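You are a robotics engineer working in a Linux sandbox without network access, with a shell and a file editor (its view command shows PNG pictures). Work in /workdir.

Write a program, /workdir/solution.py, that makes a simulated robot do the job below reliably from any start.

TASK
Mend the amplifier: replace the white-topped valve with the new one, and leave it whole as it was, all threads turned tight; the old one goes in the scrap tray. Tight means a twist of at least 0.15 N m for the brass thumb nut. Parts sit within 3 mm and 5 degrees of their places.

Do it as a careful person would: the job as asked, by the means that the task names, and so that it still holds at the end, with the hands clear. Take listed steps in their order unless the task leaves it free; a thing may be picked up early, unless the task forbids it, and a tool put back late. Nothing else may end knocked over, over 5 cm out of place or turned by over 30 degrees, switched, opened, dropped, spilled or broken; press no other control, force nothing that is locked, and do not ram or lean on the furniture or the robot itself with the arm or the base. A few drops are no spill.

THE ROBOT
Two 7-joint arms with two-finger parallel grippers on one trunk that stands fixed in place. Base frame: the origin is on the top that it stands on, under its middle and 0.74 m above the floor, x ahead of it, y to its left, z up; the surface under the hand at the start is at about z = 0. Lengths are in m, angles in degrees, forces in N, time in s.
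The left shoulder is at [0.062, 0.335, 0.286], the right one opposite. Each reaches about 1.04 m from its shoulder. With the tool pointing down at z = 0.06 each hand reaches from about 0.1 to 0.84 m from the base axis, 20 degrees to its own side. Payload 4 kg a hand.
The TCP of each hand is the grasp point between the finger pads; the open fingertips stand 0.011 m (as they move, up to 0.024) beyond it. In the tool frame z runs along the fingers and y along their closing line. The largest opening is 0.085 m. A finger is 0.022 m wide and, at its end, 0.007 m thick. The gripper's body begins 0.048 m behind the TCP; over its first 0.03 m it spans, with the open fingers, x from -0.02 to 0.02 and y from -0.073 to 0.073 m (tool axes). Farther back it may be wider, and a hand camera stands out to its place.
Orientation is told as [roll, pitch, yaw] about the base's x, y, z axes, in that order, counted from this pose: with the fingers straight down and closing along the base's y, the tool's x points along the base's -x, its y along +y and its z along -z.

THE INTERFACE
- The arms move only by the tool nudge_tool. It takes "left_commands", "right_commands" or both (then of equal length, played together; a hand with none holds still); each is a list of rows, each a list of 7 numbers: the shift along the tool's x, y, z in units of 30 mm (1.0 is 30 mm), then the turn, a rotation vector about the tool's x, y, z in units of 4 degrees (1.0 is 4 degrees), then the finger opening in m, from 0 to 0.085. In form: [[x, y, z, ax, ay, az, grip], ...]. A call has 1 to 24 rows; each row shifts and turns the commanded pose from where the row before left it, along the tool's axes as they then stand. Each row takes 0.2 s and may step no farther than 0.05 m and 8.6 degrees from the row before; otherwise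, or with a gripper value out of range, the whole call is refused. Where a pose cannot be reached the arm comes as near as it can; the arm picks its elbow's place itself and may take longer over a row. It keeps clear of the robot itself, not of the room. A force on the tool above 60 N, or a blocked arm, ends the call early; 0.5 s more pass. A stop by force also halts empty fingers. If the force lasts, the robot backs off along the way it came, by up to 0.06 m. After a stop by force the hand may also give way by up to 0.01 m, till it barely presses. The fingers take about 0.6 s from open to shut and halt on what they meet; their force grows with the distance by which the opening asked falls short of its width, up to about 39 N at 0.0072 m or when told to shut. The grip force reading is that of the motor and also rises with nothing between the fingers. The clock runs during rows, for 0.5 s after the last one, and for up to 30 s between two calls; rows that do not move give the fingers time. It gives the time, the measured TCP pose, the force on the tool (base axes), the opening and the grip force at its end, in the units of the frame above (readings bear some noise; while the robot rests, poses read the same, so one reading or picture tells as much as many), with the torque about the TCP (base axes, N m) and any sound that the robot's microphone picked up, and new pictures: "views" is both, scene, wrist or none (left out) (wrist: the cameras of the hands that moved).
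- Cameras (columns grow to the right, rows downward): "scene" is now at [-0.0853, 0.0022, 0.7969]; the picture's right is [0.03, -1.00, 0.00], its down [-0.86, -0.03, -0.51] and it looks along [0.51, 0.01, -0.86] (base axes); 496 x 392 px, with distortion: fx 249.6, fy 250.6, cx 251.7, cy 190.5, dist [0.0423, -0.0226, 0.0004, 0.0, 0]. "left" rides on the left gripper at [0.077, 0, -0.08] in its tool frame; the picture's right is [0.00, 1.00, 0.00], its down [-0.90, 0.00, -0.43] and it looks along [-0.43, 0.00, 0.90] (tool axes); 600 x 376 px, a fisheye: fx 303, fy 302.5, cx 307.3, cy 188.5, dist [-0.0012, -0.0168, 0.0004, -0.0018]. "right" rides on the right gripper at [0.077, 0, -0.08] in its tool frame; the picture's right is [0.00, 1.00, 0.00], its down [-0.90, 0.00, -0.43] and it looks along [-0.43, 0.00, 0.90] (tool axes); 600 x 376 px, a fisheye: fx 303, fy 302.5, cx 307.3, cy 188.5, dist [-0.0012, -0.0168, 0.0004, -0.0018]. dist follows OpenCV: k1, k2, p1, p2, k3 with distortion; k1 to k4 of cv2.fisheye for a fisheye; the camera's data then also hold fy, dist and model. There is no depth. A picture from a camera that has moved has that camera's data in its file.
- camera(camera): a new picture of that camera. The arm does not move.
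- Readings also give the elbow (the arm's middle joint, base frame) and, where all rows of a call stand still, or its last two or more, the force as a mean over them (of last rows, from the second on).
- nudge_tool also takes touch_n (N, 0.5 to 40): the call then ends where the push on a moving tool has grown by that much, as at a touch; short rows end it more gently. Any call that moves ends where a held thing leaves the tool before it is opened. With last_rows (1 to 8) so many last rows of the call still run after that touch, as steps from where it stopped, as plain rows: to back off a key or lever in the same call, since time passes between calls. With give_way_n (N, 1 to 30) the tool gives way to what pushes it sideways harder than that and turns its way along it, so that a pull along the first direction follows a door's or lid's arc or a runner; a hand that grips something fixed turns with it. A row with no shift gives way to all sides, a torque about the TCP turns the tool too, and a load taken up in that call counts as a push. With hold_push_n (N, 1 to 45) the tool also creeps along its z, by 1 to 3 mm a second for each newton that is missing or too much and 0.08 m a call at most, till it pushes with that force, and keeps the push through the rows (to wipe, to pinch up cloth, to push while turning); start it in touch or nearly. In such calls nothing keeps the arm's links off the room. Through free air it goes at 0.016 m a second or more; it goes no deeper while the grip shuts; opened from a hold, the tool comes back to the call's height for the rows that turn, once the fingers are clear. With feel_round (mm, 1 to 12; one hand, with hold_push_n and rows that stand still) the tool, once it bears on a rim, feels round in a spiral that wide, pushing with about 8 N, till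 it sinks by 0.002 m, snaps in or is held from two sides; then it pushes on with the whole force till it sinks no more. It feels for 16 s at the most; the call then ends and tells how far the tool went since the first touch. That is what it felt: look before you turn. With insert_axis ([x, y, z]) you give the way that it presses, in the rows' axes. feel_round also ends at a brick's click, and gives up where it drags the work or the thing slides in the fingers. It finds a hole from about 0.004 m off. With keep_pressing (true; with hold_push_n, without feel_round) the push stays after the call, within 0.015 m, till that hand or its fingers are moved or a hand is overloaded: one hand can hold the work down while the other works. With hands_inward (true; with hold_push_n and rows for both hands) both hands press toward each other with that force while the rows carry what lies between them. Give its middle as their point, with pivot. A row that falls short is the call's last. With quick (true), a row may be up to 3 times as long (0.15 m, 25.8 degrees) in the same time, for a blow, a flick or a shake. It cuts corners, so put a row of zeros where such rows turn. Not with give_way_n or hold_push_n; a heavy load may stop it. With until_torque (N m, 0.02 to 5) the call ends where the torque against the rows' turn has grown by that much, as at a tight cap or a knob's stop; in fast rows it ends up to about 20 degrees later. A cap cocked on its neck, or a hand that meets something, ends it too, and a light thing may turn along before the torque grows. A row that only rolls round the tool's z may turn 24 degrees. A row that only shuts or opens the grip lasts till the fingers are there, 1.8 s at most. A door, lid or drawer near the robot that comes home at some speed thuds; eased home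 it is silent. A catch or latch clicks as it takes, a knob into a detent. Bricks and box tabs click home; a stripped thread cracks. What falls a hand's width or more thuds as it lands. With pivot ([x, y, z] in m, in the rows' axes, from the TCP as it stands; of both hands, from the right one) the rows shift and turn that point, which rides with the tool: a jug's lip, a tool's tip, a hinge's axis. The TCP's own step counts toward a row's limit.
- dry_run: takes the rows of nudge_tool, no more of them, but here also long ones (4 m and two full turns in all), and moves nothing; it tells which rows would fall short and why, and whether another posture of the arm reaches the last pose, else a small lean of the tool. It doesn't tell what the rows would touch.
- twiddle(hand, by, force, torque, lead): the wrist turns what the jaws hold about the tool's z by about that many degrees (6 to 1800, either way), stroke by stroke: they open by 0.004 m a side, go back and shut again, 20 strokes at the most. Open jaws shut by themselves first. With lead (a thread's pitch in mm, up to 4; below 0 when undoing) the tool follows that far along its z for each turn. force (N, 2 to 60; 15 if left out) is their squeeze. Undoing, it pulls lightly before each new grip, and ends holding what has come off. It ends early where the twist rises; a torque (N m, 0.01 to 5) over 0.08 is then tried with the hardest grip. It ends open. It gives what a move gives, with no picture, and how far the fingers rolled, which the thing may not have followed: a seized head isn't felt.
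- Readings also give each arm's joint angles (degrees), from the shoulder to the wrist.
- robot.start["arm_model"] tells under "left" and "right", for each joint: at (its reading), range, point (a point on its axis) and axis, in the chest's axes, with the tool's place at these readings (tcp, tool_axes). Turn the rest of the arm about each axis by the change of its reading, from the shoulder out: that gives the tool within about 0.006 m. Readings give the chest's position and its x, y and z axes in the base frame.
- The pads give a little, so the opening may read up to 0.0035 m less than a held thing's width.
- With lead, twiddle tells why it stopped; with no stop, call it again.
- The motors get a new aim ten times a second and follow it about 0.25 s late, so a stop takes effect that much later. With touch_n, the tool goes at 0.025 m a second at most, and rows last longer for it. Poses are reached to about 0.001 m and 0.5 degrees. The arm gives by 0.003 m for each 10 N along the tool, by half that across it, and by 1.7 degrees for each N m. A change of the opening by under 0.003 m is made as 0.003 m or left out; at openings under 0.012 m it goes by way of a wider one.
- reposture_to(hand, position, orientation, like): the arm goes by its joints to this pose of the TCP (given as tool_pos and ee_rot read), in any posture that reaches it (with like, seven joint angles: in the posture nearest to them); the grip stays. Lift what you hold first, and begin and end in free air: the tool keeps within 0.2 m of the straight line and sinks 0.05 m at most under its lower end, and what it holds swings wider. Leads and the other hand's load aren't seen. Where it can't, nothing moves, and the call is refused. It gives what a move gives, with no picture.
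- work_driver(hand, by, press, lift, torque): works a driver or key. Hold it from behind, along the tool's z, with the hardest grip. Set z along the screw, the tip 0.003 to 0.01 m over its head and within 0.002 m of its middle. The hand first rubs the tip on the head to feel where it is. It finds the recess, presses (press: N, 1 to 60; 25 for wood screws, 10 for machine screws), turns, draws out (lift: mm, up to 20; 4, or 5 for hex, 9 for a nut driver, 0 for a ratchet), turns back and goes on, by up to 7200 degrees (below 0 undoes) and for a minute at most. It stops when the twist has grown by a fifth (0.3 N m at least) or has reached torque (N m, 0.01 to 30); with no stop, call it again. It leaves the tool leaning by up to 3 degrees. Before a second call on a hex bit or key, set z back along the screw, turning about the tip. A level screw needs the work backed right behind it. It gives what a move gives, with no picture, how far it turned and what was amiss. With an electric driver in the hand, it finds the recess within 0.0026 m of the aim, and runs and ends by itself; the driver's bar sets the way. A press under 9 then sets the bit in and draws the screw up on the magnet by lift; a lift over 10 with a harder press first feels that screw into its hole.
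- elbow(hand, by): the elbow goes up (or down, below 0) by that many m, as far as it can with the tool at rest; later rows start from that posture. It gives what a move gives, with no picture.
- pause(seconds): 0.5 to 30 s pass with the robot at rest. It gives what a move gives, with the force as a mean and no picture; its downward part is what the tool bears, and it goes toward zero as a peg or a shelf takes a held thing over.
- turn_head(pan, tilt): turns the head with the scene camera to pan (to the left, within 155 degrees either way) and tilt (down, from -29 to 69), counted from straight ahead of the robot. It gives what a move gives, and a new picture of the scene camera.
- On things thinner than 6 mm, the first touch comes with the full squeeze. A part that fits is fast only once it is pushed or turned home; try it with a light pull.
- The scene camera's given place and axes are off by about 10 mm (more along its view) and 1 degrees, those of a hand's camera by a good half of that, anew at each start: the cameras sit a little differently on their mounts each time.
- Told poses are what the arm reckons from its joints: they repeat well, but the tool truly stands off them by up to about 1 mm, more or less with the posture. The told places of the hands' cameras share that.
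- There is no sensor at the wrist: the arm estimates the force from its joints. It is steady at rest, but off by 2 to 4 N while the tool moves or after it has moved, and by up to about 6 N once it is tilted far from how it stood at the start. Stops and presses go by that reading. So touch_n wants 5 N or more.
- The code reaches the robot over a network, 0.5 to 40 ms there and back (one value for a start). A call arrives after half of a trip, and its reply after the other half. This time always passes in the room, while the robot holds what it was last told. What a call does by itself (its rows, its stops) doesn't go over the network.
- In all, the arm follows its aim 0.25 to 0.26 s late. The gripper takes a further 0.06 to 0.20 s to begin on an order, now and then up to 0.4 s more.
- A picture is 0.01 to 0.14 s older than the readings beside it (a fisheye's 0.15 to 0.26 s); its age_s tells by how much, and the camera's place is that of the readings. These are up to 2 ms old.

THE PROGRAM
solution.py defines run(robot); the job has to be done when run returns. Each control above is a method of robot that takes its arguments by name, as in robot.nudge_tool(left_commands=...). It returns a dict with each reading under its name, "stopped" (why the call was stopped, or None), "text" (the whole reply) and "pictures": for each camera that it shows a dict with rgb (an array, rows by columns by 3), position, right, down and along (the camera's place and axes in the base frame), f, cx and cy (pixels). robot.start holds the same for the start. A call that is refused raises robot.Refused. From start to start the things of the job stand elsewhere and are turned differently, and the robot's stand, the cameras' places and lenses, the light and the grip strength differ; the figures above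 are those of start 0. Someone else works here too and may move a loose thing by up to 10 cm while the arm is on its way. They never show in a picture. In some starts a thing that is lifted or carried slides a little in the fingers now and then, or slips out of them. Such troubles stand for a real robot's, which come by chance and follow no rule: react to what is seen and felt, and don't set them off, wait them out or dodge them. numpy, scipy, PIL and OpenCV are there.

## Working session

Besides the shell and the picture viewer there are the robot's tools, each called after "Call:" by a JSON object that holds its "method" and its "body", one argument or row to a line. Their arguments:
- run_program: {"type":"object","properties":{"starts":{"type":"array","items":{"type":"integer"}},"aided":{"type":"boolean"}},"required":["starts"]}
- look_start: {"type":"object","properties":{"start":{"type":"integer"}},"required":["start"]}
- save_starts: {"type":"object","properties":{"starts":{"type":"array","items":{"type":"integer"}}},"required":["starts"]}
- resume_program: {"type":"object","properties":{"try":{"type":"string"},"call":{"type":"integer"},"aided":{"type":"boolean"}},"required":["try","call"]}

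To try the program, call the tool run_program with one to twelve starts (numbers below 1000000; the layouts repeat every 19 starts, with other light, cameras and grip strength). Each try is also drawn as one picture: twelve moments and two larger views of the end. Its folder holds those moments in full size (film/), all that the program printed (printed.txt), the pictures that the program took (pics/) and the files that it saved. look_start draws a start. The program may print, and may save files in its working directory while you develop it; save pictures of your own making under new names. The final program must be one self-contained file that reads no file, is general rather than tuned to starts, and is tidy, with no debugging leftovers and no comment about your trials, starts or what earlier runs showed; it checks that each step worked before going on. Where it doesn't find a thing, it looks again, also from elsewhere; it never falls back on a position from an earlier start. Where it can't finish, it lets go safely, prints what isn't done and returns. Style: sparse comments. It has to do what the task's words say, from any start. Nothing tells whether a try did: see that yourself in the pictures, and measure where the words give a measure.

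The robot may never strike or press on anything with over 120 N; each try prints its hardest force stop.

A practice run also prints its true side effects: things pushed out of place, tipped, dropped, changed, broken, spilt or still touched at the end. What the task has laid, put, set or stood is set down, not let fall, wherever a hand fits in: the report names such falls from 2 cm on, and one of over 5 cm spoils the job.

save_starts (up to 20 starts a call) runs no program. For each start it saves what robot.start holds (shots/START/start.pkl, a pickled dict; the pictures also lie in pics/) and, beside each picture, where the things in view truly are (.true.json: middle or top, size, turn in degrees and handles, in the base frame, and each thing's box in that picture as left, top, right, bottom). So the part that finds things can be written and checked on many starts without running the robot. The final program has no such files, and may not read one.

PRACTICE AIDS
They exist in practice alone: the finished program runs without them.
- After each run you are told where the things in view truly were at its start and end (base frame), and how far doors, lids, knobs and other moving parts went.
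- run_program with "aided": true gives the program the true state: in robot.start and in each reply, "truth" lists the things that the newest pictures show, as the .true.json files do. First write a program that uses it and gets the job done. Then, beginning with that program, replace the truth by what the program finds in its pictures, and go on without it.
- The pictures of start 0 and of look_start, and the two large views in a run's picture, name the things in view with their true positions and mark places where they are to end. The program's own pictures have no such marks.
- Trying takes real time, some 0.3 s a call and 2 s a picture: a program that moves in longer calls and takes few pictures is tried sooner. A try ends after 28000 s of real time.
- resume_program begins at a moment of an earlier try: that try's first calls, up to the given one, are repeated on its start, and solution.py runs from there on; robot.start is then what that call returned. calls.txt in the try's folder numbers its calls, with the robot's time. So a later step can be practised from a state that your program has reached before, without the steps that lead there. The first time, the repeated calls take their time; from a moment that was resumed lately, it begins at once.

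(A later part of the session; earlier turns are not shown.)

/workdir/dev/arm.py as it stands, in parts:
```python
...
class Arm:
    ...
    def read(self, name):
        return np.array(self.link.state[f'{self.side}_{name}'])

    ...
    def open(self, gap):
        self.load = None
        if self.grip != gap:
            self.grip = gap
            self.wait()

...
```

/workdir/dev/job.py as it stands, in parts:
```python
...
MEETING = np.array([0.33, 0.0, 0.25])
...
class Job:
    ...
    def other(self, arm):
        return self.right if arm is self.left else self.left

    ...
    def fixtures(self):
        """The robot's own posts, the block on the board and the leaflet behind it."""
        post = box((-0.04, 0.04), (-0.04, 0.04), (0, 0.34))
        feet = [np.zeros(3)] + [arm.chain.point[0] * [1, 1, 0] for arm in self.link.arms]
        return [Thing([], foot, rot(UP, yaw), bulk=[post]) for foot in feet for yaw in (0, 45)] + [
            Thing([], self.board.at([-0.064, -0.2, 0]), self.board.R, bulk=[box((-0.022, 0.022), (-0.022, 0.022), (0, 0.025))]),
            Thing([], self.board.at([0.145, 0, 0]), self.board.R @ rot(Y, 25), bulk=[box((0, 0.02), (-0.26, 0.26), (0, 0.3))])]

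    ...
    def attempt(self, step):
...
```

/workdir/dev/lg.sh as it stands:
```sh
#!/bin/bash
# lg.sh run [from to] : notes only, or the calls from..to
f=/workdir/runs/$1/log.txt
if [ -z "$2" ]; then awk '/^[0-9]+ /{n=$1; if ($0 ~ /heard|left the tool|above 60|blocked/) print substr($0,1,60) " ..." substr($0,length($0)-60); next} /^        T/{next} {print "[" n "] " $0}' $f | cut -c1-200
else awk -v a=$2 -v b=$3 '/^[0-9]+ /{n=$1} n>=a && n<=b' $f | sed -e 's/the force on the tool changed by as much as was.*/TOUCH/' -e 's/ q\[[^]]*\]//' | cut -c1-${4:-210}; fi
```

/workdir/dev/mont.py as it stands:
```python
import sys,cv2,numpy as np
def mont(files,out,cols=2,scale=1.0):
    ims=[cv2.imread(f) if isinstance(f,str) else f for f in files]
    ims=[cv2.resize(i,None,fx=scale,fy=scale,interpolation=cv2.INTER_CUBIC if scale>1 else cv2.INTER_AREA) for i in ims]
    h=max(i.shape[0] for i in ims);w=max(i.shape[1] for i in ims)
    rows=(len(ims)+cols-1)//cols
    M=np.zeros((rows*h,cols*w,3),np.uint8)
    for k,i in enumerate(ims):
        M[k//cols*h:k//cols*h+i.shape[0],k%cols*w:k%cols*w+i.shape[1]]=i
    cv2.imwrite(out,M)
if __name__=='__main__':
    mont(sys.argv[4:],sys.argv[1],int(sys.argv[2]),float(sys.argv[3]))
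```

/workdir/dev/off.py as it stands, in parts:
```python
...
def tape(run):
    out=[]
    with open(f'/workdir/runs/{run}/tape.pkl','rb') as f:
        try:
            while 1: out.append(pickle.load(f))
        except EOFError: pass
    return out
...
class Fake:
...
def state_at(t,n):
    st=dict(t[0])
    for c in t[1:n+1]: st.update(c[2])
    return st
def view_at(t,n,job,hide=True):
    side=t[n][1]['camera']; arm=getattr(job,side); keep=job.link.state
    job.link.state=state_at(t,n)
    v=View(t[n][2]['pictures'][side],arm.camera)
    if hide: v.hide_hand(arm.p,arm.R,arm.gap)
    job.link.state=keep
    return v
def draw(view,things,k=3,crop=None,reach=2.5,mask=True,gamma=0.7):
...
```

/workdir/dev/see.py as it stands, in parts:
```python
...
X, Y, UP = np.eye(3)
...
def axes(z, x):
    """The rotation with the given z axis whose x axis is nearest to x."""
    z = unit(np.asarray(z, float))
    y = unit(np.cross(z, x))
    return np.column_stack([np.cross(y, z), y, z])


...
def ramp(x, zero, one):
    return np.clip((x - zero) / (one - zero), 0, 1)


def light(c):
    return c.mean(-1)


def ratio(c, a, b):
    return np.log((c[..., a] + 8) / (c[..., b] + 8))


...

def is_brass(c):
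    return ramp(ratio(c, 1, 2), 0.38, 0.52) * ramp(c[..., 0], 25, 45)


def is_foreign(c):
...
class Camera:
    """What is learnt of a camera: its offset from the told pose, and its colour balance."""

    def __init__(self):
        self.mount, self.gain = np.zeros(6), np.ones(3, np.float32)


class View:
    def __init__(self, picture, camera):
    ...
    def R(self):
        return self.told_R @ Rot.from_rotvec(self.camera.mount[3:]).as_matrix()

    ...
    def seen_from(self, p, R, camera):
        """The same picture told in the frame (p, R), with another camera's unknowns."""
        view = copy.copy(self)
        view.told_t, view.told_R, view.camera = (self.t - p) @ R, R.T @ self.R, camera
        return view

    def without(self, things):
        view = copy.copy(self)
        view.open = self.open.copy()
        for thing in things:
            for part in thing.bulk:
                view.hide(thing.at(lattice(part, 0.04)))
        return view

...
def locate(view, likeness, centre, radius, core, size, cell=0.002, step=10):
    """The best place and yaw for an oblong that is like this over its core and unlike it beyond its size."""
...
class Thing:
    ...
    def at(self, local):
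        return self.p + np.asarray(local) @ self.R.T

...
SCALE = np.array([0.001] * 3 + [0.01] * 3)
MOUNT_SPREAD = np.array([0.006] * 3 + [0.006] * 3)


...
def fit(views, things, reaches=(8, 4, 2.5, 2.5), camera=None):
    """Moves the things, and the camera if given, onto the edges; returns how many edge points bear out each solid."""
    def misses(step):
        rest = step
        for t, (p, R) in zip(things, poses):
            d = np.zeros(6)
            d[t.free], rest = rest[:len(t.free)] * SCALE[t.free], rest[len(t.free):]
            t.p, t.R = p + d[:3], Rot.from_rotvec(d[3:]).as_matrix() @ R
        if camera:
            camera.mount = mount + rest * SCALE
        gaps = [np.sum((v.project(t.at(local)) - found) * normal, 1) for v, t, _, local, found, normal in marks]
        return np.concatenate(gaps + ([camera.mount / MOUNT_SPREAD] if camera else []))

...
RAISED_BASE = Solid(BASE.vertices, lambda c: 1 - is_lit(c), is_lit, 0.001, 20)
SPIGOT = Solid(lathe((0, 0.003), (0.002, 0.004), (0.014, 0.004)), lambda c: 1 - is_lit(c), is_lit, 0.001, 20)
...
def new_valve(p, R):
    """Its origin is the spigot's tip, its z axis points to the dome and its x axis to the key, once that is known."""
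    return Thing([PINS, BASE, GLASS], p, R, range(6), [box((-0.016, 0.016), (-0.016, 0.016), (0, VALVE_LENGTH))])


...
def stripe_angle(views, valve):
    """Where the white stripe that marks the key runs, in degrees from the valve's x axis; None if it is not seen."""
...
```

```bash
cd /workdir && dev/lg.sh 019_start3 186 286 | grep -v "picture\|rise\|swing"
```

```text
186 367.5 fit_new_valve.present.pass_up.travel R1  [329.6,-31.4,336.9] [16.5,11.2,-33.7] F[-0.8,-0.4,0.5] g55.9 
187 370.0 fit_new_valve.present.pass_up.feel R10 {'touch_n': 7} [329.5,-13.9,289.5] [16.5,11.2,-33.7] F[-0.5,1.1,1.3] g55.9 
188 371.1 pass_up.take.shut.wait R1  [329.9,-14.9,289.6] [16.4,11.2,-33.7] F[-0.9,0.2,0.7] g28.3 
189 372.2 present.pass_up.open.wait L1  [329.6,12.0,257.5] [0.4,-58.4,-90.2] F[-1.7,-4.8,0.2] g55.9 
190 373.5 present.pass_up.back_off.move L4  [329.7,54.7,284.2] [0.5,-58.3,-90.3] F[-1.3,-5.2,-0.6] g55.9 
191 374.2 line_up_key.inspect.cross.travel R1  [330.0,-14.6,289.5] [16.5,11.2,-33.7] F[-0.7,0.7,0.6] g28.3 
192 375.1 line_up_key.inspect.cross.travel L2  [330.2,59.7,271.7] [0.9,-70.1,-90.9] F[-2.3,-4.7,-0.8] g55.9 
194 378.8 fit_new_valve.line_up_key.inspect.travel R15  [330.5,-14.3,288.9] [-17.3,9.7,-151.9] F[-1.1,0.3,0.8] g28.3 
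        T valve [330,-6,268] -5.0 21
196 382.3 fit_new_valve.line_up_key.inspect.travel R15  [330.8,-13.9,289.4] [-1.9,-19.5,94.7] F[-1.4,0.7,0.6] g28.3 
        T valve [331,-6,268] -122.0 19
held [-0.0007  0.0001  0.0685] [ 0.0168 -0.0038 -0.9999] 54.366066742596296 125.12988343643562 [188, 54] [ 0.331  -0.0048  0.264 ]
off 19.229355054525854
198 383.5 fit_new_valve.line_up_key.back_off.move L3  [330.0,125.4,295.5] [0.8,-70.0,-90.6] F[-1.8,-5.4,-0.4] g55.9 
201 393.0 insert.sight_amplifier.cross.travel R8  [222.2,-9.5,244.1] [0.1,0.0,153.9] F[0.4,-0.8,1.1] g28.3 
        T valve [222,-9,221] -61.0 1
202 393.7 insert.sight_amplifier.cross.travel R1  [222.6,-10.0,244.1] [0.0,0.0,153.8] F[0.1,-0.7,1.4] g28.3 
        T valve [222,-10,221] -61.0 1
205 399.8 insert.sight_amplifier.cross.travel R24  [222.7,-9.7,244.5] [0.1,-0.1,-26.2] F[-2.1,0.4,0.0] g28.1 
        T valve [223,-10,219] 120.0 1
206 400.5 insert.sight_amplifier.cross.travel R1  [222.7,-9.7,244.5] [0.1,-0.1,-26.2] F[-2.1,0.4,0.0] g28.1 
amp [ 0.2207 -0.0091  0.    ] -0.6541456993608674 [92, 56]
208 402.2 fit_new_valve.insert.cross.travel R6  [220.9,-43.4,237.5] [0.0,1.0,-71.6] F[-0.5,1.2,-0.7] g28.1 
        T valve [221,-43,212] 75.0 2
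209 402.9 insert.cross.travel.arrive R1  [220.8,-43.0,239.2] [-0.2,1.1,-71.7] F[-0.7,0.8,-1.1] g28.1 
        T valve [221,-43,214] 75.0 2
210 407.2 fit_new_valve.insert.feel R19 {'touch_n': 7} [220.4,-43.5,149.5] [-0.2,1.0,-71.7] F[-0.2,0.8,0.0] g28.1 
        T valve [220,-43,124] 75.0 2
211 407.9 fit_new_valve.insert.arrive R1  [220.4,-43.1,148.7] [-0.2,1.0,-71.2] F[-0.1,0.8,0.5] g28.1 
        T valve [220,-43,123] 75.0 2
213 410.8 fit_new_valve.insert.feel R19 {'touch_n': 6} [220.6,-43.3,135.4] [-0.2,0.9,-71.1] F[-0.9,0.1,0.7] g28.1 stopped in row 12 (right hand): TOUCH
        T valve [220,-43,110] 75.0 2
214 412.2 fit_new_valve.insert.feel R10 {'touch_n': 6} [220.9,-43.8,133.7] [-0.1,0.6,-71.2] F[-1.2,0.6,0.2] g28.1 stopped in row 4 (right hand): TOUCH
        T valve [221,-44,108] 75.0 1
215 413.4 fit_new_valve.insert.feel R9 {'touch_n': 6} [221.1,-43.8,132.7] [-0.3,0.7,-71.3] F[-0.5,-0.2,0.0] g28.1 stopped in row 3 (right hand): TOUCH
        T valve [221,-44,107] 75.0 0
216 414.1 fit_new_valve.insert.spin R1 {'hold_push_n': 6} [220.9,-43.5,132.4] [-0.5,0.4,-79.0] F[-1.3,-2.8,5.6] g28.1 
        T valve [220,-44,107] 68.0 1
217 415.0 fit_new_valve.insert.spin R2 {'hold_push_n': 6} [220.5,-44.2,132.3] [-0.3,0.7,-63.0] F[-2.2,-2.8,9.0] g28.1 
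        T valve [220,-44,107] 84.0 1
218 416.1 fit_new_valve.insert.spin R3 {'hold_push_n': 6} [220.7,-43.0,132.4] [-0.4,0.6,-87.1] F[2.2,-1.7,4.4] g28.1 
        T valve [220,-43,107] 60.0 1
219 417.5 fit_new_valve.insert.spin R3 {'hold_push_n': 6} [220.2,-43.5,132.2] [-0.4,0.8,-55.3] F[-1.3,-2.0,5.9] g28.1 
        T valve [220,-44,107] 91.0 1
TROUBLE the pins do not go into the socket
220 420.0 recover.feel R10 {'touch_n': 12} [220.6,-43.6,160.2] [0.1,1.0,-55.2] F[-0.3,1.4,-1.4] g28.1 
        T valve [221,-43,135] 91.0 1
        T valve [220,-45,233] 91.0 1
222 422.8 line_up_key.inspect.cross.travel R4  [330.3,-14.9,288.4] [16.6,11.4,-33.8] F[-0.5,0.7,0.0] g28.1 
        T valve [331,-6,265] 112.0 20
        T valve [330,-6,265] 112.0 20
224 430.2 line_up_key.inspect.cross.travel L18  [330.6,58.9,271.1] [-1.4,-70.5,-88.5] F[-3.4,-4.3,-0.9] g55.9 
226 433.8 fit_new_valve.line_up_key.inspect.travel R15  [329.8,-15.0,288.3] [-17.7,10.0,-151.8] F[0.4,1.0,1.0] g28.1 
        T valve [329,-6,264] -3.0 19
228 437.3 fit_new_valve.line_up_key.inspect.travel R15  [329.8,-14.7,287.8] [-2.0,-20.0,95.1] F[-0.2,1.4,-0.3] g28.1 
        T valve [330,-5,264] -120.0 22
held [-0.0024  0.0008  0.065 ] [ 0.0391 -0.016  -0.9991] -70.80512547218352 115.08209842534797 [223, 52] [ 0.3297 -0.0059  0.2659]
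off -95.84786148668411
230 439.7 fit_new_valve.line_up_key.travel R9  [329.8,-14.9,288.3] [-19.1,-5.9,162.9] F[0.0,0.9,-0.7] g28.1 
        T valve [329,-6,265] -49.0 20
231 440.4 fit_new_valve.line_up_key.pass_down.move L1  [328.4,49.0,268.3] [-6.8,-70.0,-82.7] F[-2.3,-3.7,0.1] g55.9 
        T valve [329,-6,264] -50.0 20
232 442.7 fit_new_valve.line_up_key.pass_down.feel L9 {'touch_n': 7} [328.9,11.4,254.6] [-6.7,-70.0,-82.7] F[-1.7,-2.8,0.3] g55.9 
233 443.8 pass_down.take.shut.wait L1  [328.9,11.6,254.5] [-6.8,-70.0,-82.7] F[-1.4,-2.1,0.7] g31.7 
234 444.9 line_up_key.pass_down.open.wait R1  [329.9,-15.0,288.1] [-19.1,-6.0,162.8] F[0.2,0.9,-1.0] g55.9 
235 445.8 line_up_key.pass_down.back_off.move R2  [329.9,-20.3,302.3] [-19.2,-5.9,162.8] F[-0.5,1.0,-0.6] g55.9 
236 448.9 fit_new_valve.line_up_key.pass_up.travel R13  [330.6,-20.7,302.0] [-6.7,19.1,-103.0] F[-0.2,0.3,0.1] g55.9 
237 449.6 line_up_key.pass_up.travel.arrive R1  [331.8,-21.1,303.5] [-6.9,18.6,-103.2] F[0.2,0.3,0.0] g55.9 
238 450.9 fit_new_valve.line_up_key.pass_up.feel R4 {'touch_n': 7} [330.8,-15.7,289.1] [-6.9,18.6,-103.2] F[-0.7,0.5,0.7] g55.9 
239 452.0 pass_up.take.shut.wait R1  [330.6,-15.7,289.2] [-7.0,18.6,-103.2] F[-1.4,0.1,1.0] g28.3 
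240 453.1 line_up_key.pass_up.open.wait L1  [329.0,11.5,254.4] [-6.7,-70.0,-82.7] F[-2.3,-3.4,0.2] g55.9 
        T valve [330,-6,264] -49.0 20
241 454.4 line_up_key.pass_up.back_off.move L4  [329.0,58.5,271.3] [-6.6,-70.0,-82.7] F[-2.4,-5.0,-1.0] g55.9 
242 456.7 line_up_key.inspect.cross.travel R9  [330.8,-14.7,289.0] [16.2,11.5,-34.0] F[0.6,1.0,0.9] g28.3 
        T valve [330,-5,264] 15.0 21
243 457.4 line_up_key.inspect.cross.travel L1  [330.5,59.3,271.5] [-0.9,-70.4,-89.2] F[-2.2,-4.6,-1.0] g55.9 
245 461.0 fit_new_valve.line_up_key.inspect.travel R15  [330.5,-14.9,289.0] [-17.5,9.6,-152.2] F[0.2,0.4,0.4] g28.3 
        T valve [331,-5,264] -100.0 20
247 464.5 fit_new_valve.line_up_key.inspect.travel R15  [330.0,-14.4,290.0] [-1.4,-19.8,94.6] F[-0.7,1.0,-0.1] g28.3 
        T valve [330,-5,265] 149.0 19
held [ 0.0006 -0.0001  0.0641] [ 0.009   0.0045 -0.9999] -12.615058091080817 129.54733025022705 [246, 58] [ 0.3299 -0.0077  0.2684]
off -52.16042847226758
249 467.5 fit_new_valve.line_up_key.travel R12  [330.3,-14.2,289.9] [-19.8,1.0,-176.6] F[0.6,0.3,0.5] g28.3 
        T valve [330,-5,265] -125.0 20
250 468.2 fit_new_valve.line_up_key.pass_down.move L1  [330.7,49.5,271.1] [-2.6,-70.2,-87.2] F[-1.9,-3.3,-0.5] g55.9 
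        T valve [330,-5,264] -125.0 20
251 470.5 fit_new_valve.line_up_key.pass_down.feel L9 {'touch_n': 7} [331.5,12.2,257.7] [-2.5,-70.2,-87.3] F[-2.2,-4.3,-0.3] g55.9 
252 471.6 pass_down.take.shut.wait L1  [330.7,11.8,257.5] [-2.5,-70.2,-87.3] F[-3.2,-3.2,-0.5] g31.7 
        T valve [331,-5,264] -125.0 20
253 472.7 line_up_key.pass_down.open.wait R1  [330.5,-14.4,289.7] [-19.8,1.0,-176.8] F[-0.2,0.5,0.6] g55.9 
254 473.6 line_up_key.pass_down.back_off.move R2  [330.6,-19.8,303.5] [-19.8,1.1,-176.9] F[0.1,0.8,-0.5] g55.9 
255 475.5 fit_new_valve.line_up_key.pass_up.travel R7  [332.1,-19.5,303.9] [-12.4,16.0,-126.0] F[-0.6,-0.1,0.0] g55.9 
256 476.6 fit_new_valve.line_up_key.pass_up.feel R3 {'touch_n': 7} [331.7,-14.6,290.9] [-12.5,15.9,-126.2] F[0.1,0.6,2.2] g55.9 
257 477.7 pass_up.take.shut.wait R1  [332.0,-14.8,290.8] [-12.5,15.8,-126.1] F[0.2,0.1,2.3] g28.3 
258 478.6 line_up_key.pass_up.open.wait L1  [331.1,12.1,257.1] [-2.4,-70.2,-87.4] F[-1.2,-3.8,-0.7] g55.9 
259 479.9 line_up_key.pass_up.back_off.move L4  [331.8,58.9,274.9] [-2.2,-70.1,-87.5] F[-1.1,-5.2,-0.6] g55.9 
260 482.9 line_up_key.inspect.cross.travel R12  [331.0,-15.2,288.9] [16.3,11.6,-33.8] F[0.2,0.6,0.3] g28.3 
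        T valve [331,-5,262] -33.0 21
261 483.6 line_up_key.inspect.cross.travel L1  [330.1,59.8,271.8] [-1.2,-70.4,-88.5] F[-1.3,-4.6,-0.6] g55.9 
263 487.1 fit_new_valve.line_up_key.inspect.travel R15  [330.5,-14.2,289.3] [-17.4,9.6,-152.0] F[-0.1,1.0,0.4] g28.3 
        T valve [330,-5,263] -151.0 19
265 490.7 fit_new_valve.line_up_key.inspect.travel R15  [330.9,-14.7,289.8] [-1.3,-19.7,94.7] F[0.2,0.4,0.6] g28.3 
        T valve [331,-5,263] 96.0 19
held [-0.0007  0.0003  0.0662] [ 0.0135 -0.0053 -0.9999] -34.5283262246525 58.69615673264038 [251, 54] [ 0.3307 -0.0063  0.2666]
off -3.2249242680694863
267 491.8 fit_new_valve.line_up_key.back_off.move L3  [330.2,126.4,295.3] [-0.7,-70.3,-89.1] F[-2.0,-5.2,-0.4] g55.9 
        T valve [331,-5,263] 96.0 20
270 501.5 insert.sight_amplifier.cross.travel R9  [221.2,-8.8,244.5] [0.0,-0.3,154.1] F[-0.9,-0.6,0.1] g28.3 
        T valve [220,-8,216] 155.0 1
271 502.2 insert.sight_amplifier.cross.travel R1  [221.7,-8.9,244.7] [0.0,-0.4,153.9] F[-1.0,-0.5,-0.1] g28.3 
        T valve [221,-9,216] 155.0 1
274 508.2 insert.sight_amplifier.cross.travel R24  [221.3,-8.8,244.8] [0.1,0.1,-26.0] F[-1.2,0.7,-1.0] g28.3 
        T valve [221,-9,217] -25.0 1
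275 509.0 insert.sight_amplifier.cross.travel R1  [221.1,-8.8,244.7] [0.1,0.1,-26.1] F[-1.3,0.7,-1.1] g28.3 
        T valve [221,-9,216] -25.0 1
amp [ 0.2208 -0.0091  0.    ] -0.6362580210595827 [88, 58]
277 511.3 fit_new_valve.insert.cross.travel R9  [220.7,-43.1,236.1] [-0.6,0.9,-94.2] F[0.1,0.4,-0.5] g28.3 
        T valve [220,-43,208] -93.0 1
278 515.6 fit_new_valve.insert.feel R19 {'touch_n': 7} [219.4,-44.5,146.5] [-0.6,0.8,-94.0] F[-0.5,0.5,0.2] g28.3 
        T valve [219,-44,118] -93.0 1
279 516.3 fit_new_valve.insert.arrive R1  [220.8,-42.7,146.5] [-0.1,0.7,-94.2] F[-0.8,-0.5,-0.6] g28.3 
        T valve [220,-42,118] -93.0 1
280 517.0 fit_new_valve.insert.arrive R1  [220.1,-43.6,146.5] [-0.5,0.9,-93.6] F[-0.4,0.1,-0.2] g28.3 
        T valve [220,-43,118] -92.0 1
282 520.7 fit_new_valve.insert.feel R19 {'touch_n': 6} [221.1,-43.6,126.4] [-0.5,0.8,-93.6] F[1.3,-0.1,1.9] g28.3 stopped in row 16 (right hand): TOUCH
        T valve [220,-43,98] -92.0 1
283 522.0 fit_new_valve.insert.feel R6 {'touch_n': 6} [220.9,-43.6,126.4] [-0.3,0.8,-93.7] F[0.6,0.1,1.5] g28.3 stopped in row 4 (right hand): TOUCH
284 524.5 fit_new_valve.insert.wait R10 {'hold_push_n': 25} [221.1,-43.2,125.2] [-0.1,0.8,-93.8] F[-0.6,-5.0,24.4] g28.3 heard: snap
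        T valve [221,-43,97] -93.0 1
        T brass thumb nut [292,-201,16] -105.0 0
TROUBLE the new valve does not go home
285 525.5 recover.feel R11 {'touch_n': 12} [221.5,-43.9,124.9] [-0.3,0.8,-93.9] F[3.7,-0.9,1.4] g28.3 stopped in row 2 (right hand): TOUCH
        T valve [221,-44,97] -93.0 0
286 526.7 recover.feel R11 {'touch_n': 12} [220.8,-43.5,126.1] [0.0,0.8,-93.8] F[0.0,-0.3,2.6] g28.3 heard: pop | stopped in row 4 (right hand): TOUCH
        T valve [220,-43,98] -93.0 1
```

```bash
cd /workdir && dev/lg.sh 019_start1 79 90; dev/lg.sh 019_start2 126 142 | grep " T \|^1"
```

```text
79 180.1 remove_nut.take_nut.unscrew L1  [321.9,90.6,175.2] [0.1,0.0,4.9] F[0.5,-0.4,-4.3] g25.6 
80 185.2 take_nut.unscrew.stroke.spin L23  [321.7,90.2,176.9] [0.1,0.1,-90.8] F[-1.4,1.0,-1.5] g25.6 
        T brass thumb nut [322,90,158] 130.0 0
81 188.3 remove_nut.take_nut.unscrew.feel L9 {'touch_n': 7} [321.3,90.4,184.3] [0.1,0.1,-91.0] F[-0.3,-0.5,-2.1] g25.6 
        T brass thumb nut [321,91,165] 130.0 0
82 189.6 take_nut.unscrew.back_off.move L4  [321.4,90.7,203.9] [0.1,0.1,-91.1] F[-2.5,-1.1,-2.3] g25.6 
        T brass thumb nut [322,91,185] 130.0 0
83 190.4 set_down.cross.rise.move L1  [321.5,90.4,208.4] [0.1,0.1,-91.0] F[-0.5,-0.6,-0.2] g25.6 
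        T brass thumb nut [322,91,189] 130.0 0
84 194.7 put_nut_aside.set_down.cross.travel L19  [395.1,-101.2,207.9] [0.0,0.0,127.3] F[-1.1,1.0,-2.0] g25.6 
        T brass thumb nut [396,-102,189] -16.0 0
85 195.9 put_nut_aside.set_down.cross.travel L4  [395.7,-101.5,111.6] [0.0,0.0,127.4] F[-1.4,1.7,-1.9] g0.0 heard: thud | stopped in row 4 (left hand): the held thing left the tool; the commanded pose is now th
        T brass thumb nut [397,-104,16] -26.0 0
TROUBLE the nut slipped out of the left hand
86 197.2 recover L4  [395.6,-101.6,161.5] [0.0,0.0,127.5] F[0.2,-0.4,-2.2] g0.0 
87 198.3 recover.open.wait L1  [395.9,-101.9,161.7] [0.0,0.0,127.5] F[-0.6,-0.6,-1.0] g44.7 
88 199.7 look_down.cross.rise.move L4  [395.6,-102.2,240.2] [0.0,0.1,127.5] F[-1.4,-0.1,0.3] g44.7 
89 200.4 free_spot.look_down.cross.travel L1  [395.0,-109.5,240.3] [0.0,0.0,127.0] F[-0.9,2.0,-0.7] g44.7 
90  free_spot.look_down.look.picture L 
126 254.3 grip_standing.reach_for.cross.travel L17  [269.6,6.9,209.6] [-0.2,0.1,88.8] F[0.1,0.9,-1.0] g44.5 
127 255.0 grip_standing.reach_for.cross.travel L1  [270.0,6.7,191.1] [-0.1,0.0,89.0] F[0.2,0.9,-0.9] g44.5 
128 258.3 take_old_valve.grip_standing.reach_for.feel L14 {'touch_n': 7} [270.0,6.4,121.3] [-0.2,0.0,89.0] F[1.6,-0.4,1.3] g44.5 
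129 259.9 grip_standing.take.shut.wait L1  [270.4,6.4,121.3] [-0.3,0.1,89.1] F[2.4,0.2,0.1] g28.9 heard: pop
130 261.8 scrap_old_valve.take_old_valve.back_off.move L7  [270.0,6.4,142.4] [-0.2,0.2,89.1] F[1.0,1.2,-0.8] g28.9 
        T white-topped valve [270,6,118] -90.0 0
131 263.9 scrap_old_valve.take_old_valve.back_off.move L8  [270.1,6.7,252.8] [-0.2,0.1,89.1] F[1.1,1.5,-2.4] g28.9 
        T white-topped valve [270,6,228] -90.0 0
132 264.6 inspect.cross.rise.move L1  [270.1,7.0,260.9] [-0.2,0.1,89.1] F[1.3,1.9,-0.8] g28.9 
        T white-topped valve [270,7,236] -90.0 0
133 266.8 scrap_old_valve.inspect.cross.travel L8  [329.3,14.0,291.1] [-16.3,11.5,34.5] F[0.4,1.4,-1.0] g28.9 
        T white-topped valve [330,5,268] -145.0 20
134 267.9 scrap_old_valve.inspect.open.wait R1  [213.1,-272.7,775.3] [-46.5,-33.2,82.6] F[-2.8,-1.9,-1.3] g56.2 
        T white-topped valve [330,6,268] -144.0 20
135 271.6 scrap_old_valve.inspect.cross.swing R {'like': '[50,-3,0,108,0,75,-71]'} [240.0,-113.9,315.2] [0.1,0.1,158.9] F[-0.1,-0.7,-1.3] g55.9 
136 275.1 scrap_old_valve.inspect.cross.travel R15  [330.5,-59.1,271.4] [0.0,-70.3,89.8] F[-1.0,0.0,1.7] g56.2 
137  scrap_old_valve.inspect.look.picture R 
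138 278.7 scrap_old_valve.inspect.travel L15  [329.5,14.4,291.2] [17.8,9.5,152.3] F[0.9,0.4,1.9] g28.9 
        T white-topped valve [330,6,268] -27.0 20
139  scrap_old_valve.inspect.look.picture R 
140 282.2 scrap_old_valve.inspect.travel L15  [329.1,14.5,291.0] [1.2,-19.8,-93.9] F[0.5,-0.3,-0.7] g28.9 
        T white-topped valve [329,6,268] 87.0 20
141  scrap_old_valve.inspect.look.picture R 
142 283.0 scrap_old_valve.pass_down.move R1  [328.2,-51.2,266.5] [-3.2,-69.2,93.0] F[-2.8,-2.2,3.4] g55.9 
```

```bash
cd /workdir && cat > dev/t8.py <<'EOF'
exec(open('/workdir/dev/off.py').read())
note=lambda *a:None
def job_at(run,n):
    j=Job(Fake(run,n))
    try:
        for st in [j.survey, j.remove_nut, j.remove_cage, j.scrap_old_valve, j.fit_new_valve, j.refit_cage, j.refit_nut, j.finish]:
            j.attempt(st)
    except End: pass
    return j
if __name__=='__main__':
    ims=[]
    for run,n0,n1 in (('019_start1',97,104),('019_start2',298,303)):
        t=tape(run); j=job_at(run,n0)
        for n in range(n0+1,n1):
            if t[n][0]=='camera':
                v=view_at(t,n,j).without(j.fixtures()); near=j.loose['nut'].p
                print(run,n,near,[locate(v,is_brass,np.r_[near[:2],f+0.009],0.2,(0.016,0.016),(0.036,0.036),step=45)[:2] for f in (0.145,0.065,0.009)])
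                ims.append(draw(v,[],1))
    cv2.imwrite('/workdir/v/a.png',np.vstack([np.hstack(ims[:2]),np.hstack(ims[-2:])]))
EOF
python3 dev/t8.py
```

```text
remove_nut: the nut slipped out of the left hand
019_start1 100 [ 0.3958 -0.1017  0.0814] [(np.float32(0.30308756), array([ 0.2024, -0.1432,  0.154 ])), (np.float32(0.1174165), array([ 0.4084, -0.1232,  0.074 ])), (np.float32(0.1633013), array([ 0.4004, -0.1112,  0.018 ]))]
019_start1 102 [ 0.3958 -0.1017  0.0814] [(np.float32(0.5436831), array([ 0.3424, -0.1452,  0.154 ])), (np.float32(0.9615137), array([ 0.3744, -0.1212,  0.074 ])), (np.float32(0.97626245), array([ 0.3964, -0.1052,  0.018 ]))]
019_start2 301 [ 0.3438 -0.151   0.009 ] [(np.float32(0.09078226), array([ 0.1503, -0.2005,  0.154 ])), (np.float32(0.093431), array([ 0.3523, -0.1725,  0.074 ])), (np.float32(0.12896693), array([ 0.3503, -0.1565,  0.018 ]))]
```

View /workdir/v/a.png

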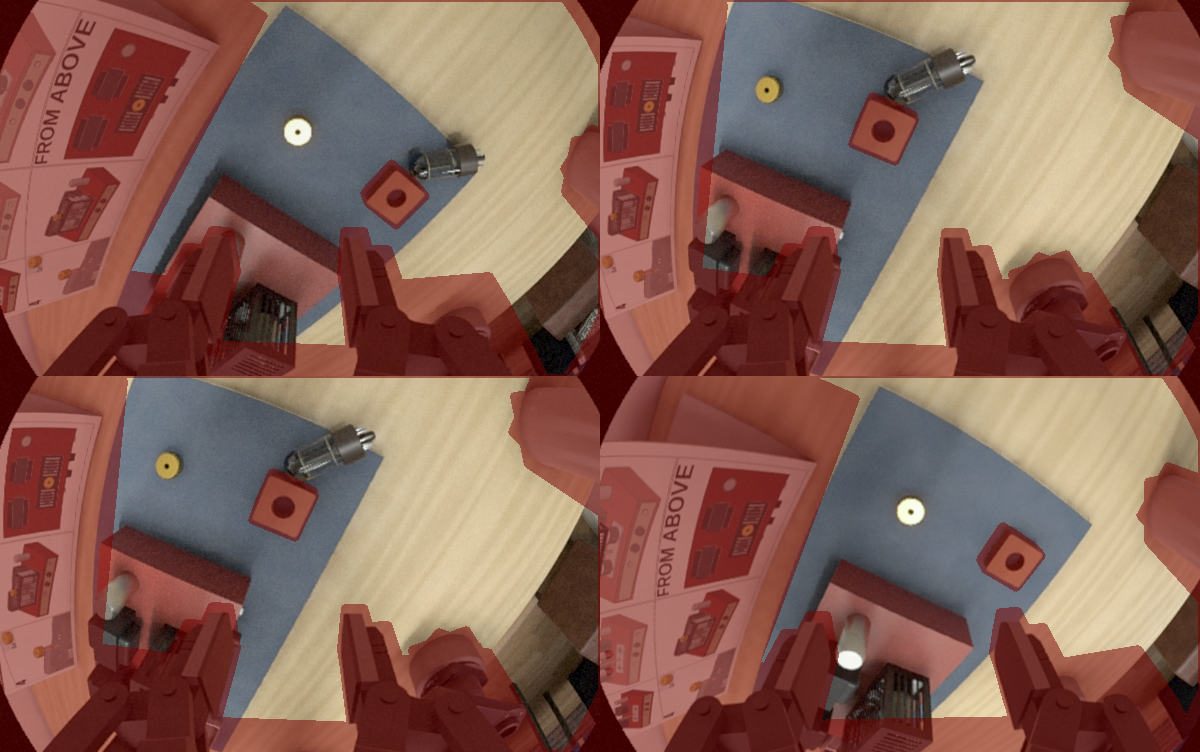

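```bash
cd /workdir && cat > dev/t9.py <<'EOF'
exec(open('/workdir/dev/t8.py').read().split("if __name__")[0])
t=tape('019_start3')
print(t[100][0])
rows=[]
for ns in ((193,195,197),(225,227,229),(244,246,248),(262,264,266)):
    ims=[]
    for n in ns:
        im=t[n][2]['pictures'][t[n][1]['camera']]['rgb'][...,::-1]
        im=(255*(im[20:220,210:410]/255)**0.7).astype(np.uint8)
        ims.append(cv2.resize(im,None,fx=1.6,fy=1.6,interpolation=cv2.INTER_CUBIC))
    rows.append(np.hstack(ims))
cv2.imwrite('/workdir/v/a.png',np.vstack(rows))
t=tape('019_start1'); im=t[100][2]['pictures']['left']['rgb']; print(im[125:140:3,290:305:3])
EOF
python3 dev/t9.py
```

```text
camera
[[[254 252 220]
  [255 255 229]
  [251 253 226]
  [255 255 235]
  [254 254 233]]

 [[249 251 225]
  [255 255 231]
  [252 248 218]
  [255 254 223]
  [255 253 237]]

 [[253 254 230]
  [255 255 231]
  [ 74  55  18]
  [ 97  81  43]
  [255 255 234]]

 [[255 255 238]
  [255 255 227]
  [165 153 116]
  [202 187 149]
  [255 255 243]]

 [[252 253 235]
  [253 253 234]
  [255 255 236]
  [255 255 237]
  [255 255 244]]]
```

View /workdir/v/a.png

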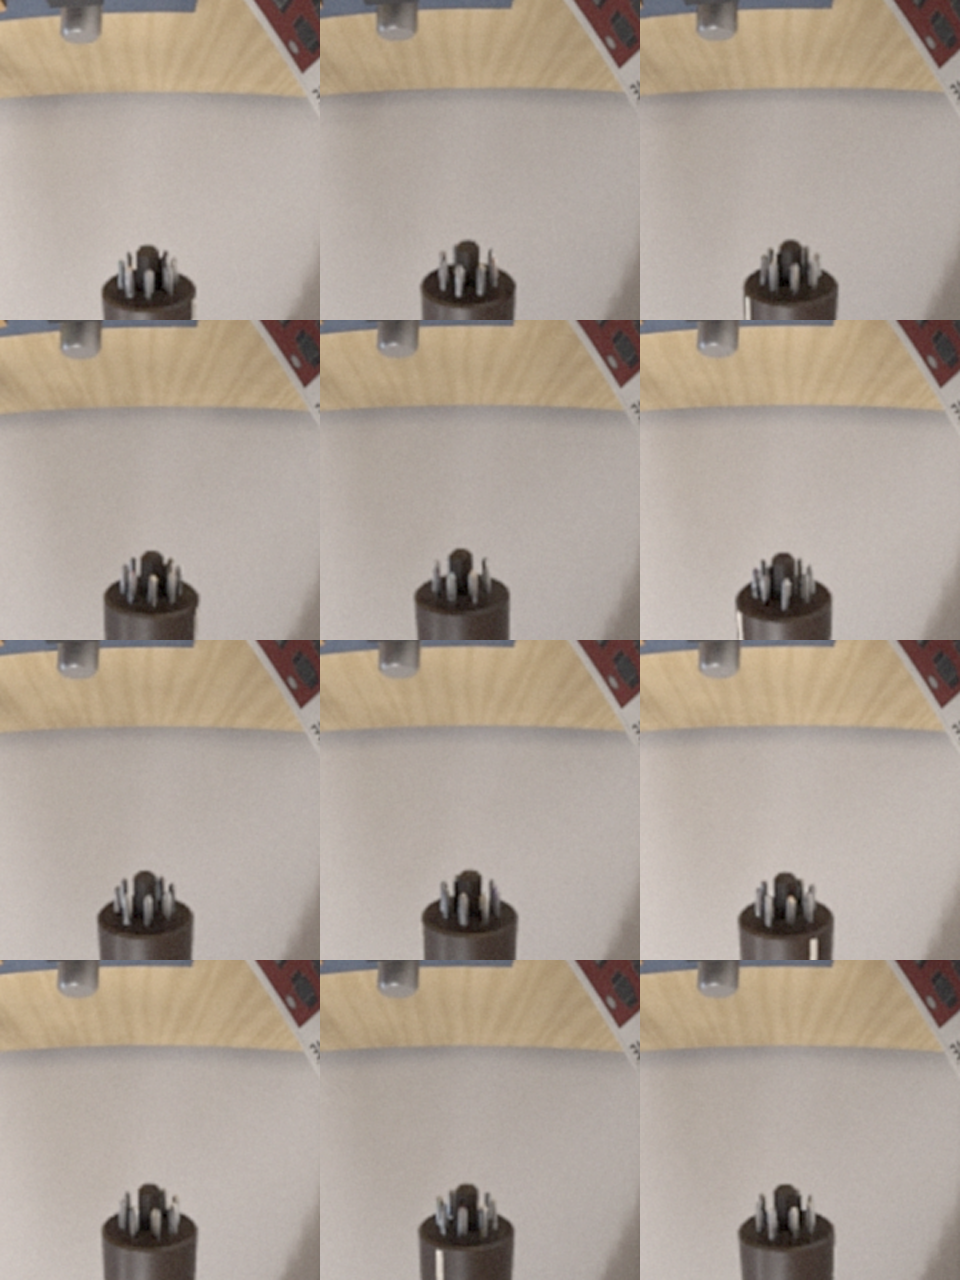

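```bash
cd /workdir && python3 - <<'EOF'
s=open('dev/see.py').read()
s=s.replace('''    def __init__(self):
        self.mount, self.gain = np.zeros(6), np.ones(3, np.float32)
''','''    def __init__(self, gain=np.ones(3, np.float32), spread=0.006):
        self.mount, self.gain, self.spread = np.zeros(6), gain, spread
''')
s=s.replace("MOUNT_SPREAD = np.array([0.006] * 3 + [0.006] * 3)\n","")
s=s.replace("camera.mount / MOUNT_SPREAD","camera.mount / camera.spread")
s=s.replace('''def is_brass(c):
    return ramp(ratio(c, 1, 2), 0.38, 0.52) * ramp(c[..., 0], 25, 45)
''','''def is_brass(c):
    glare = ramp(light(c), 215, 230) * ramp(ratio(c, 1, 2), 0.03, 0.06)
    return np.maximum(ramp(ratio(c, 1, 2), 0.38, 0.52) * ramp(c[..., 0], 25, 45), glare)
''')
open('dev/see.py','w').write(s)
EOF
cat > dev/t9.py <<'EOF'
exec(open('/workdir/dev/t8.py').read().split("if __name__")[0])
rows=[]
def tru(t,n,name,near):
    for k in range(n,0,-1):
        c=[x for x in (t[k][2].get('truth') or []) if name in x['name'] and 'cage' not in x['name'] and 'ampl' not in x['name'] and np.linalg.norm(np.array(x['centre'])-near)<0.03]
        if c: return c[0]
for run,sets in (('019_start3',((141,143,145),(193,195,197),(225,227,229),(244,246,248),(262,264,266))),('019_start0',((142,144,146),(190,192,194))),('019_start2',((137,139,141),(190,192,194),(211,213,215)))):
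  t=tape(run); j=job_at(run,40); print(j.left.camera.gain,j.right.camera.gain)
  for ns in sets:
    viewer=getattr(j,t[ns[0]][1]['camera']); top=j.other(viewer)
    cam=Camera(viewer.camera.gain,np.array([0.0007]*3+[0.004]*3)); views=[]
    for n in ns:
        v=view_at(t,n,j); j.link.state=state_at(t,n); views.append(v.seen_from(top.p,top.R,cam))
    held=new_valve([0,0,0.0664],axes(-UP,X)); held.solids, held.free = [RAISED_BASE, SPIGOT], [0, 1, 2, 3, 4]
    sup=fit(views,[held],(20,12,6,3,2.5),cam)
    c=tru(t,n,'valve',MEETING+0.015*UP)
    print(run,ns,held.p,'true z',(top.R.T@(np.array(c['centre'])-top.p))[2]+0.0415,cam.mount,list(sup.values()),stripe_angle(views,held))
    rows.append(np.hstack([draw(v,[held],3,(held.at([0,0,0.02]),55)) for v in views]))
cv2.imwrite('/workdir/v/a.png',np.vstack([rows[1],rows[5],rows[7],rows[8]]))
EOF
python3 dev/t9.py
```

```text
mismatch 31 camera nudge_tool
[0.9116 0.9438 0.9047] [0.9327 0.9302 0.8935]
019_start3 (141, 143, 145) [-0.0012 -0.0002  0.0661] true z 0.06688209253948231 [-0.0007 -0.0002  0.0005  0.0026 -0.0026 -0.0028] [228, 69] 269.6619819283789
019_start3 (193, 195, 197) [-0.0007  0.0001  0.062 ] true z 0.06431080239317591 [-0.0008  0.0002 -0.0004 -0.0045  0.0043 -0.0161] [191, 54] 70.51784362386685
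019_start3 (225, 227, 229) [-0.0024  0.0008  0.0647] true z 0.0671844768667616 [-0.0006  0.0005 -0.0008 -0.0047  0.0031 -0.0145] [223, 50] 185.67364781559345
019_start3 (244, 246, 248) [ 0.0006 -0.0001  0.0661] true z 0.06820634886836062 [-0.0006  0.0002 -0.0003 -0.0026  0.0056 -0.0165] [252, 62] 142.10995827247098
019_start3 (262, 264, 266) [-0.0007  0.0003  0.0677] true z 0.07000043801237471 [-0.0007  0.0004 -0.0007 -0.0038  0.0069 -0.0207] [250, 51] 93.06924679696314
[1.1018 1.0911 1.0142] [1.0919 1.092  1.0409]
019_start0 (142, 144, 146) [-0.0011 -0.0003  0.0668] true z 0.06713078857301472 [ 0.0005 -0.0001  0.0002  0.0013 -0.0046  0.0152] [221, 55] 267.0934692541338
019_start0 (190, 192, 194) [ 0.0012 -0.0009  0.0698] true z 0.06986462931261178 [ 0.0009 -0.0001  0.0002  0.0022 -0.0024  0.0163] [224, 49] 290.3501113004722
[0.9718 1.0109 1.0076] [0.9773 1.017  0.9847]
019_start2 (137, 139, 141) [-0.0016 -0.0002  0.0667] true z 0.06601980781917516 [ 0.0006 -0.0005  0.0007  0.0037 -0.0035  0.0104] [215, 45] 268.8399254917208
019_start2 (190, 192, 194) [ 0.0007 -0.0002  0.0641] true z 0.06577778594102066 [-0.0013 -0.0004  0.0009  0.0002  0.0023 -0.0189] [223, 50] 271.11553225097697
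019_start2 (211, 213, 215) [-0.0009 -0.0008  0.0652] true z 0.06683111773775816 [-0.0011 -0.0001  0.0004 -0.0004  0.0018 -0.0152] [240, 55] 91.70198882726854
```

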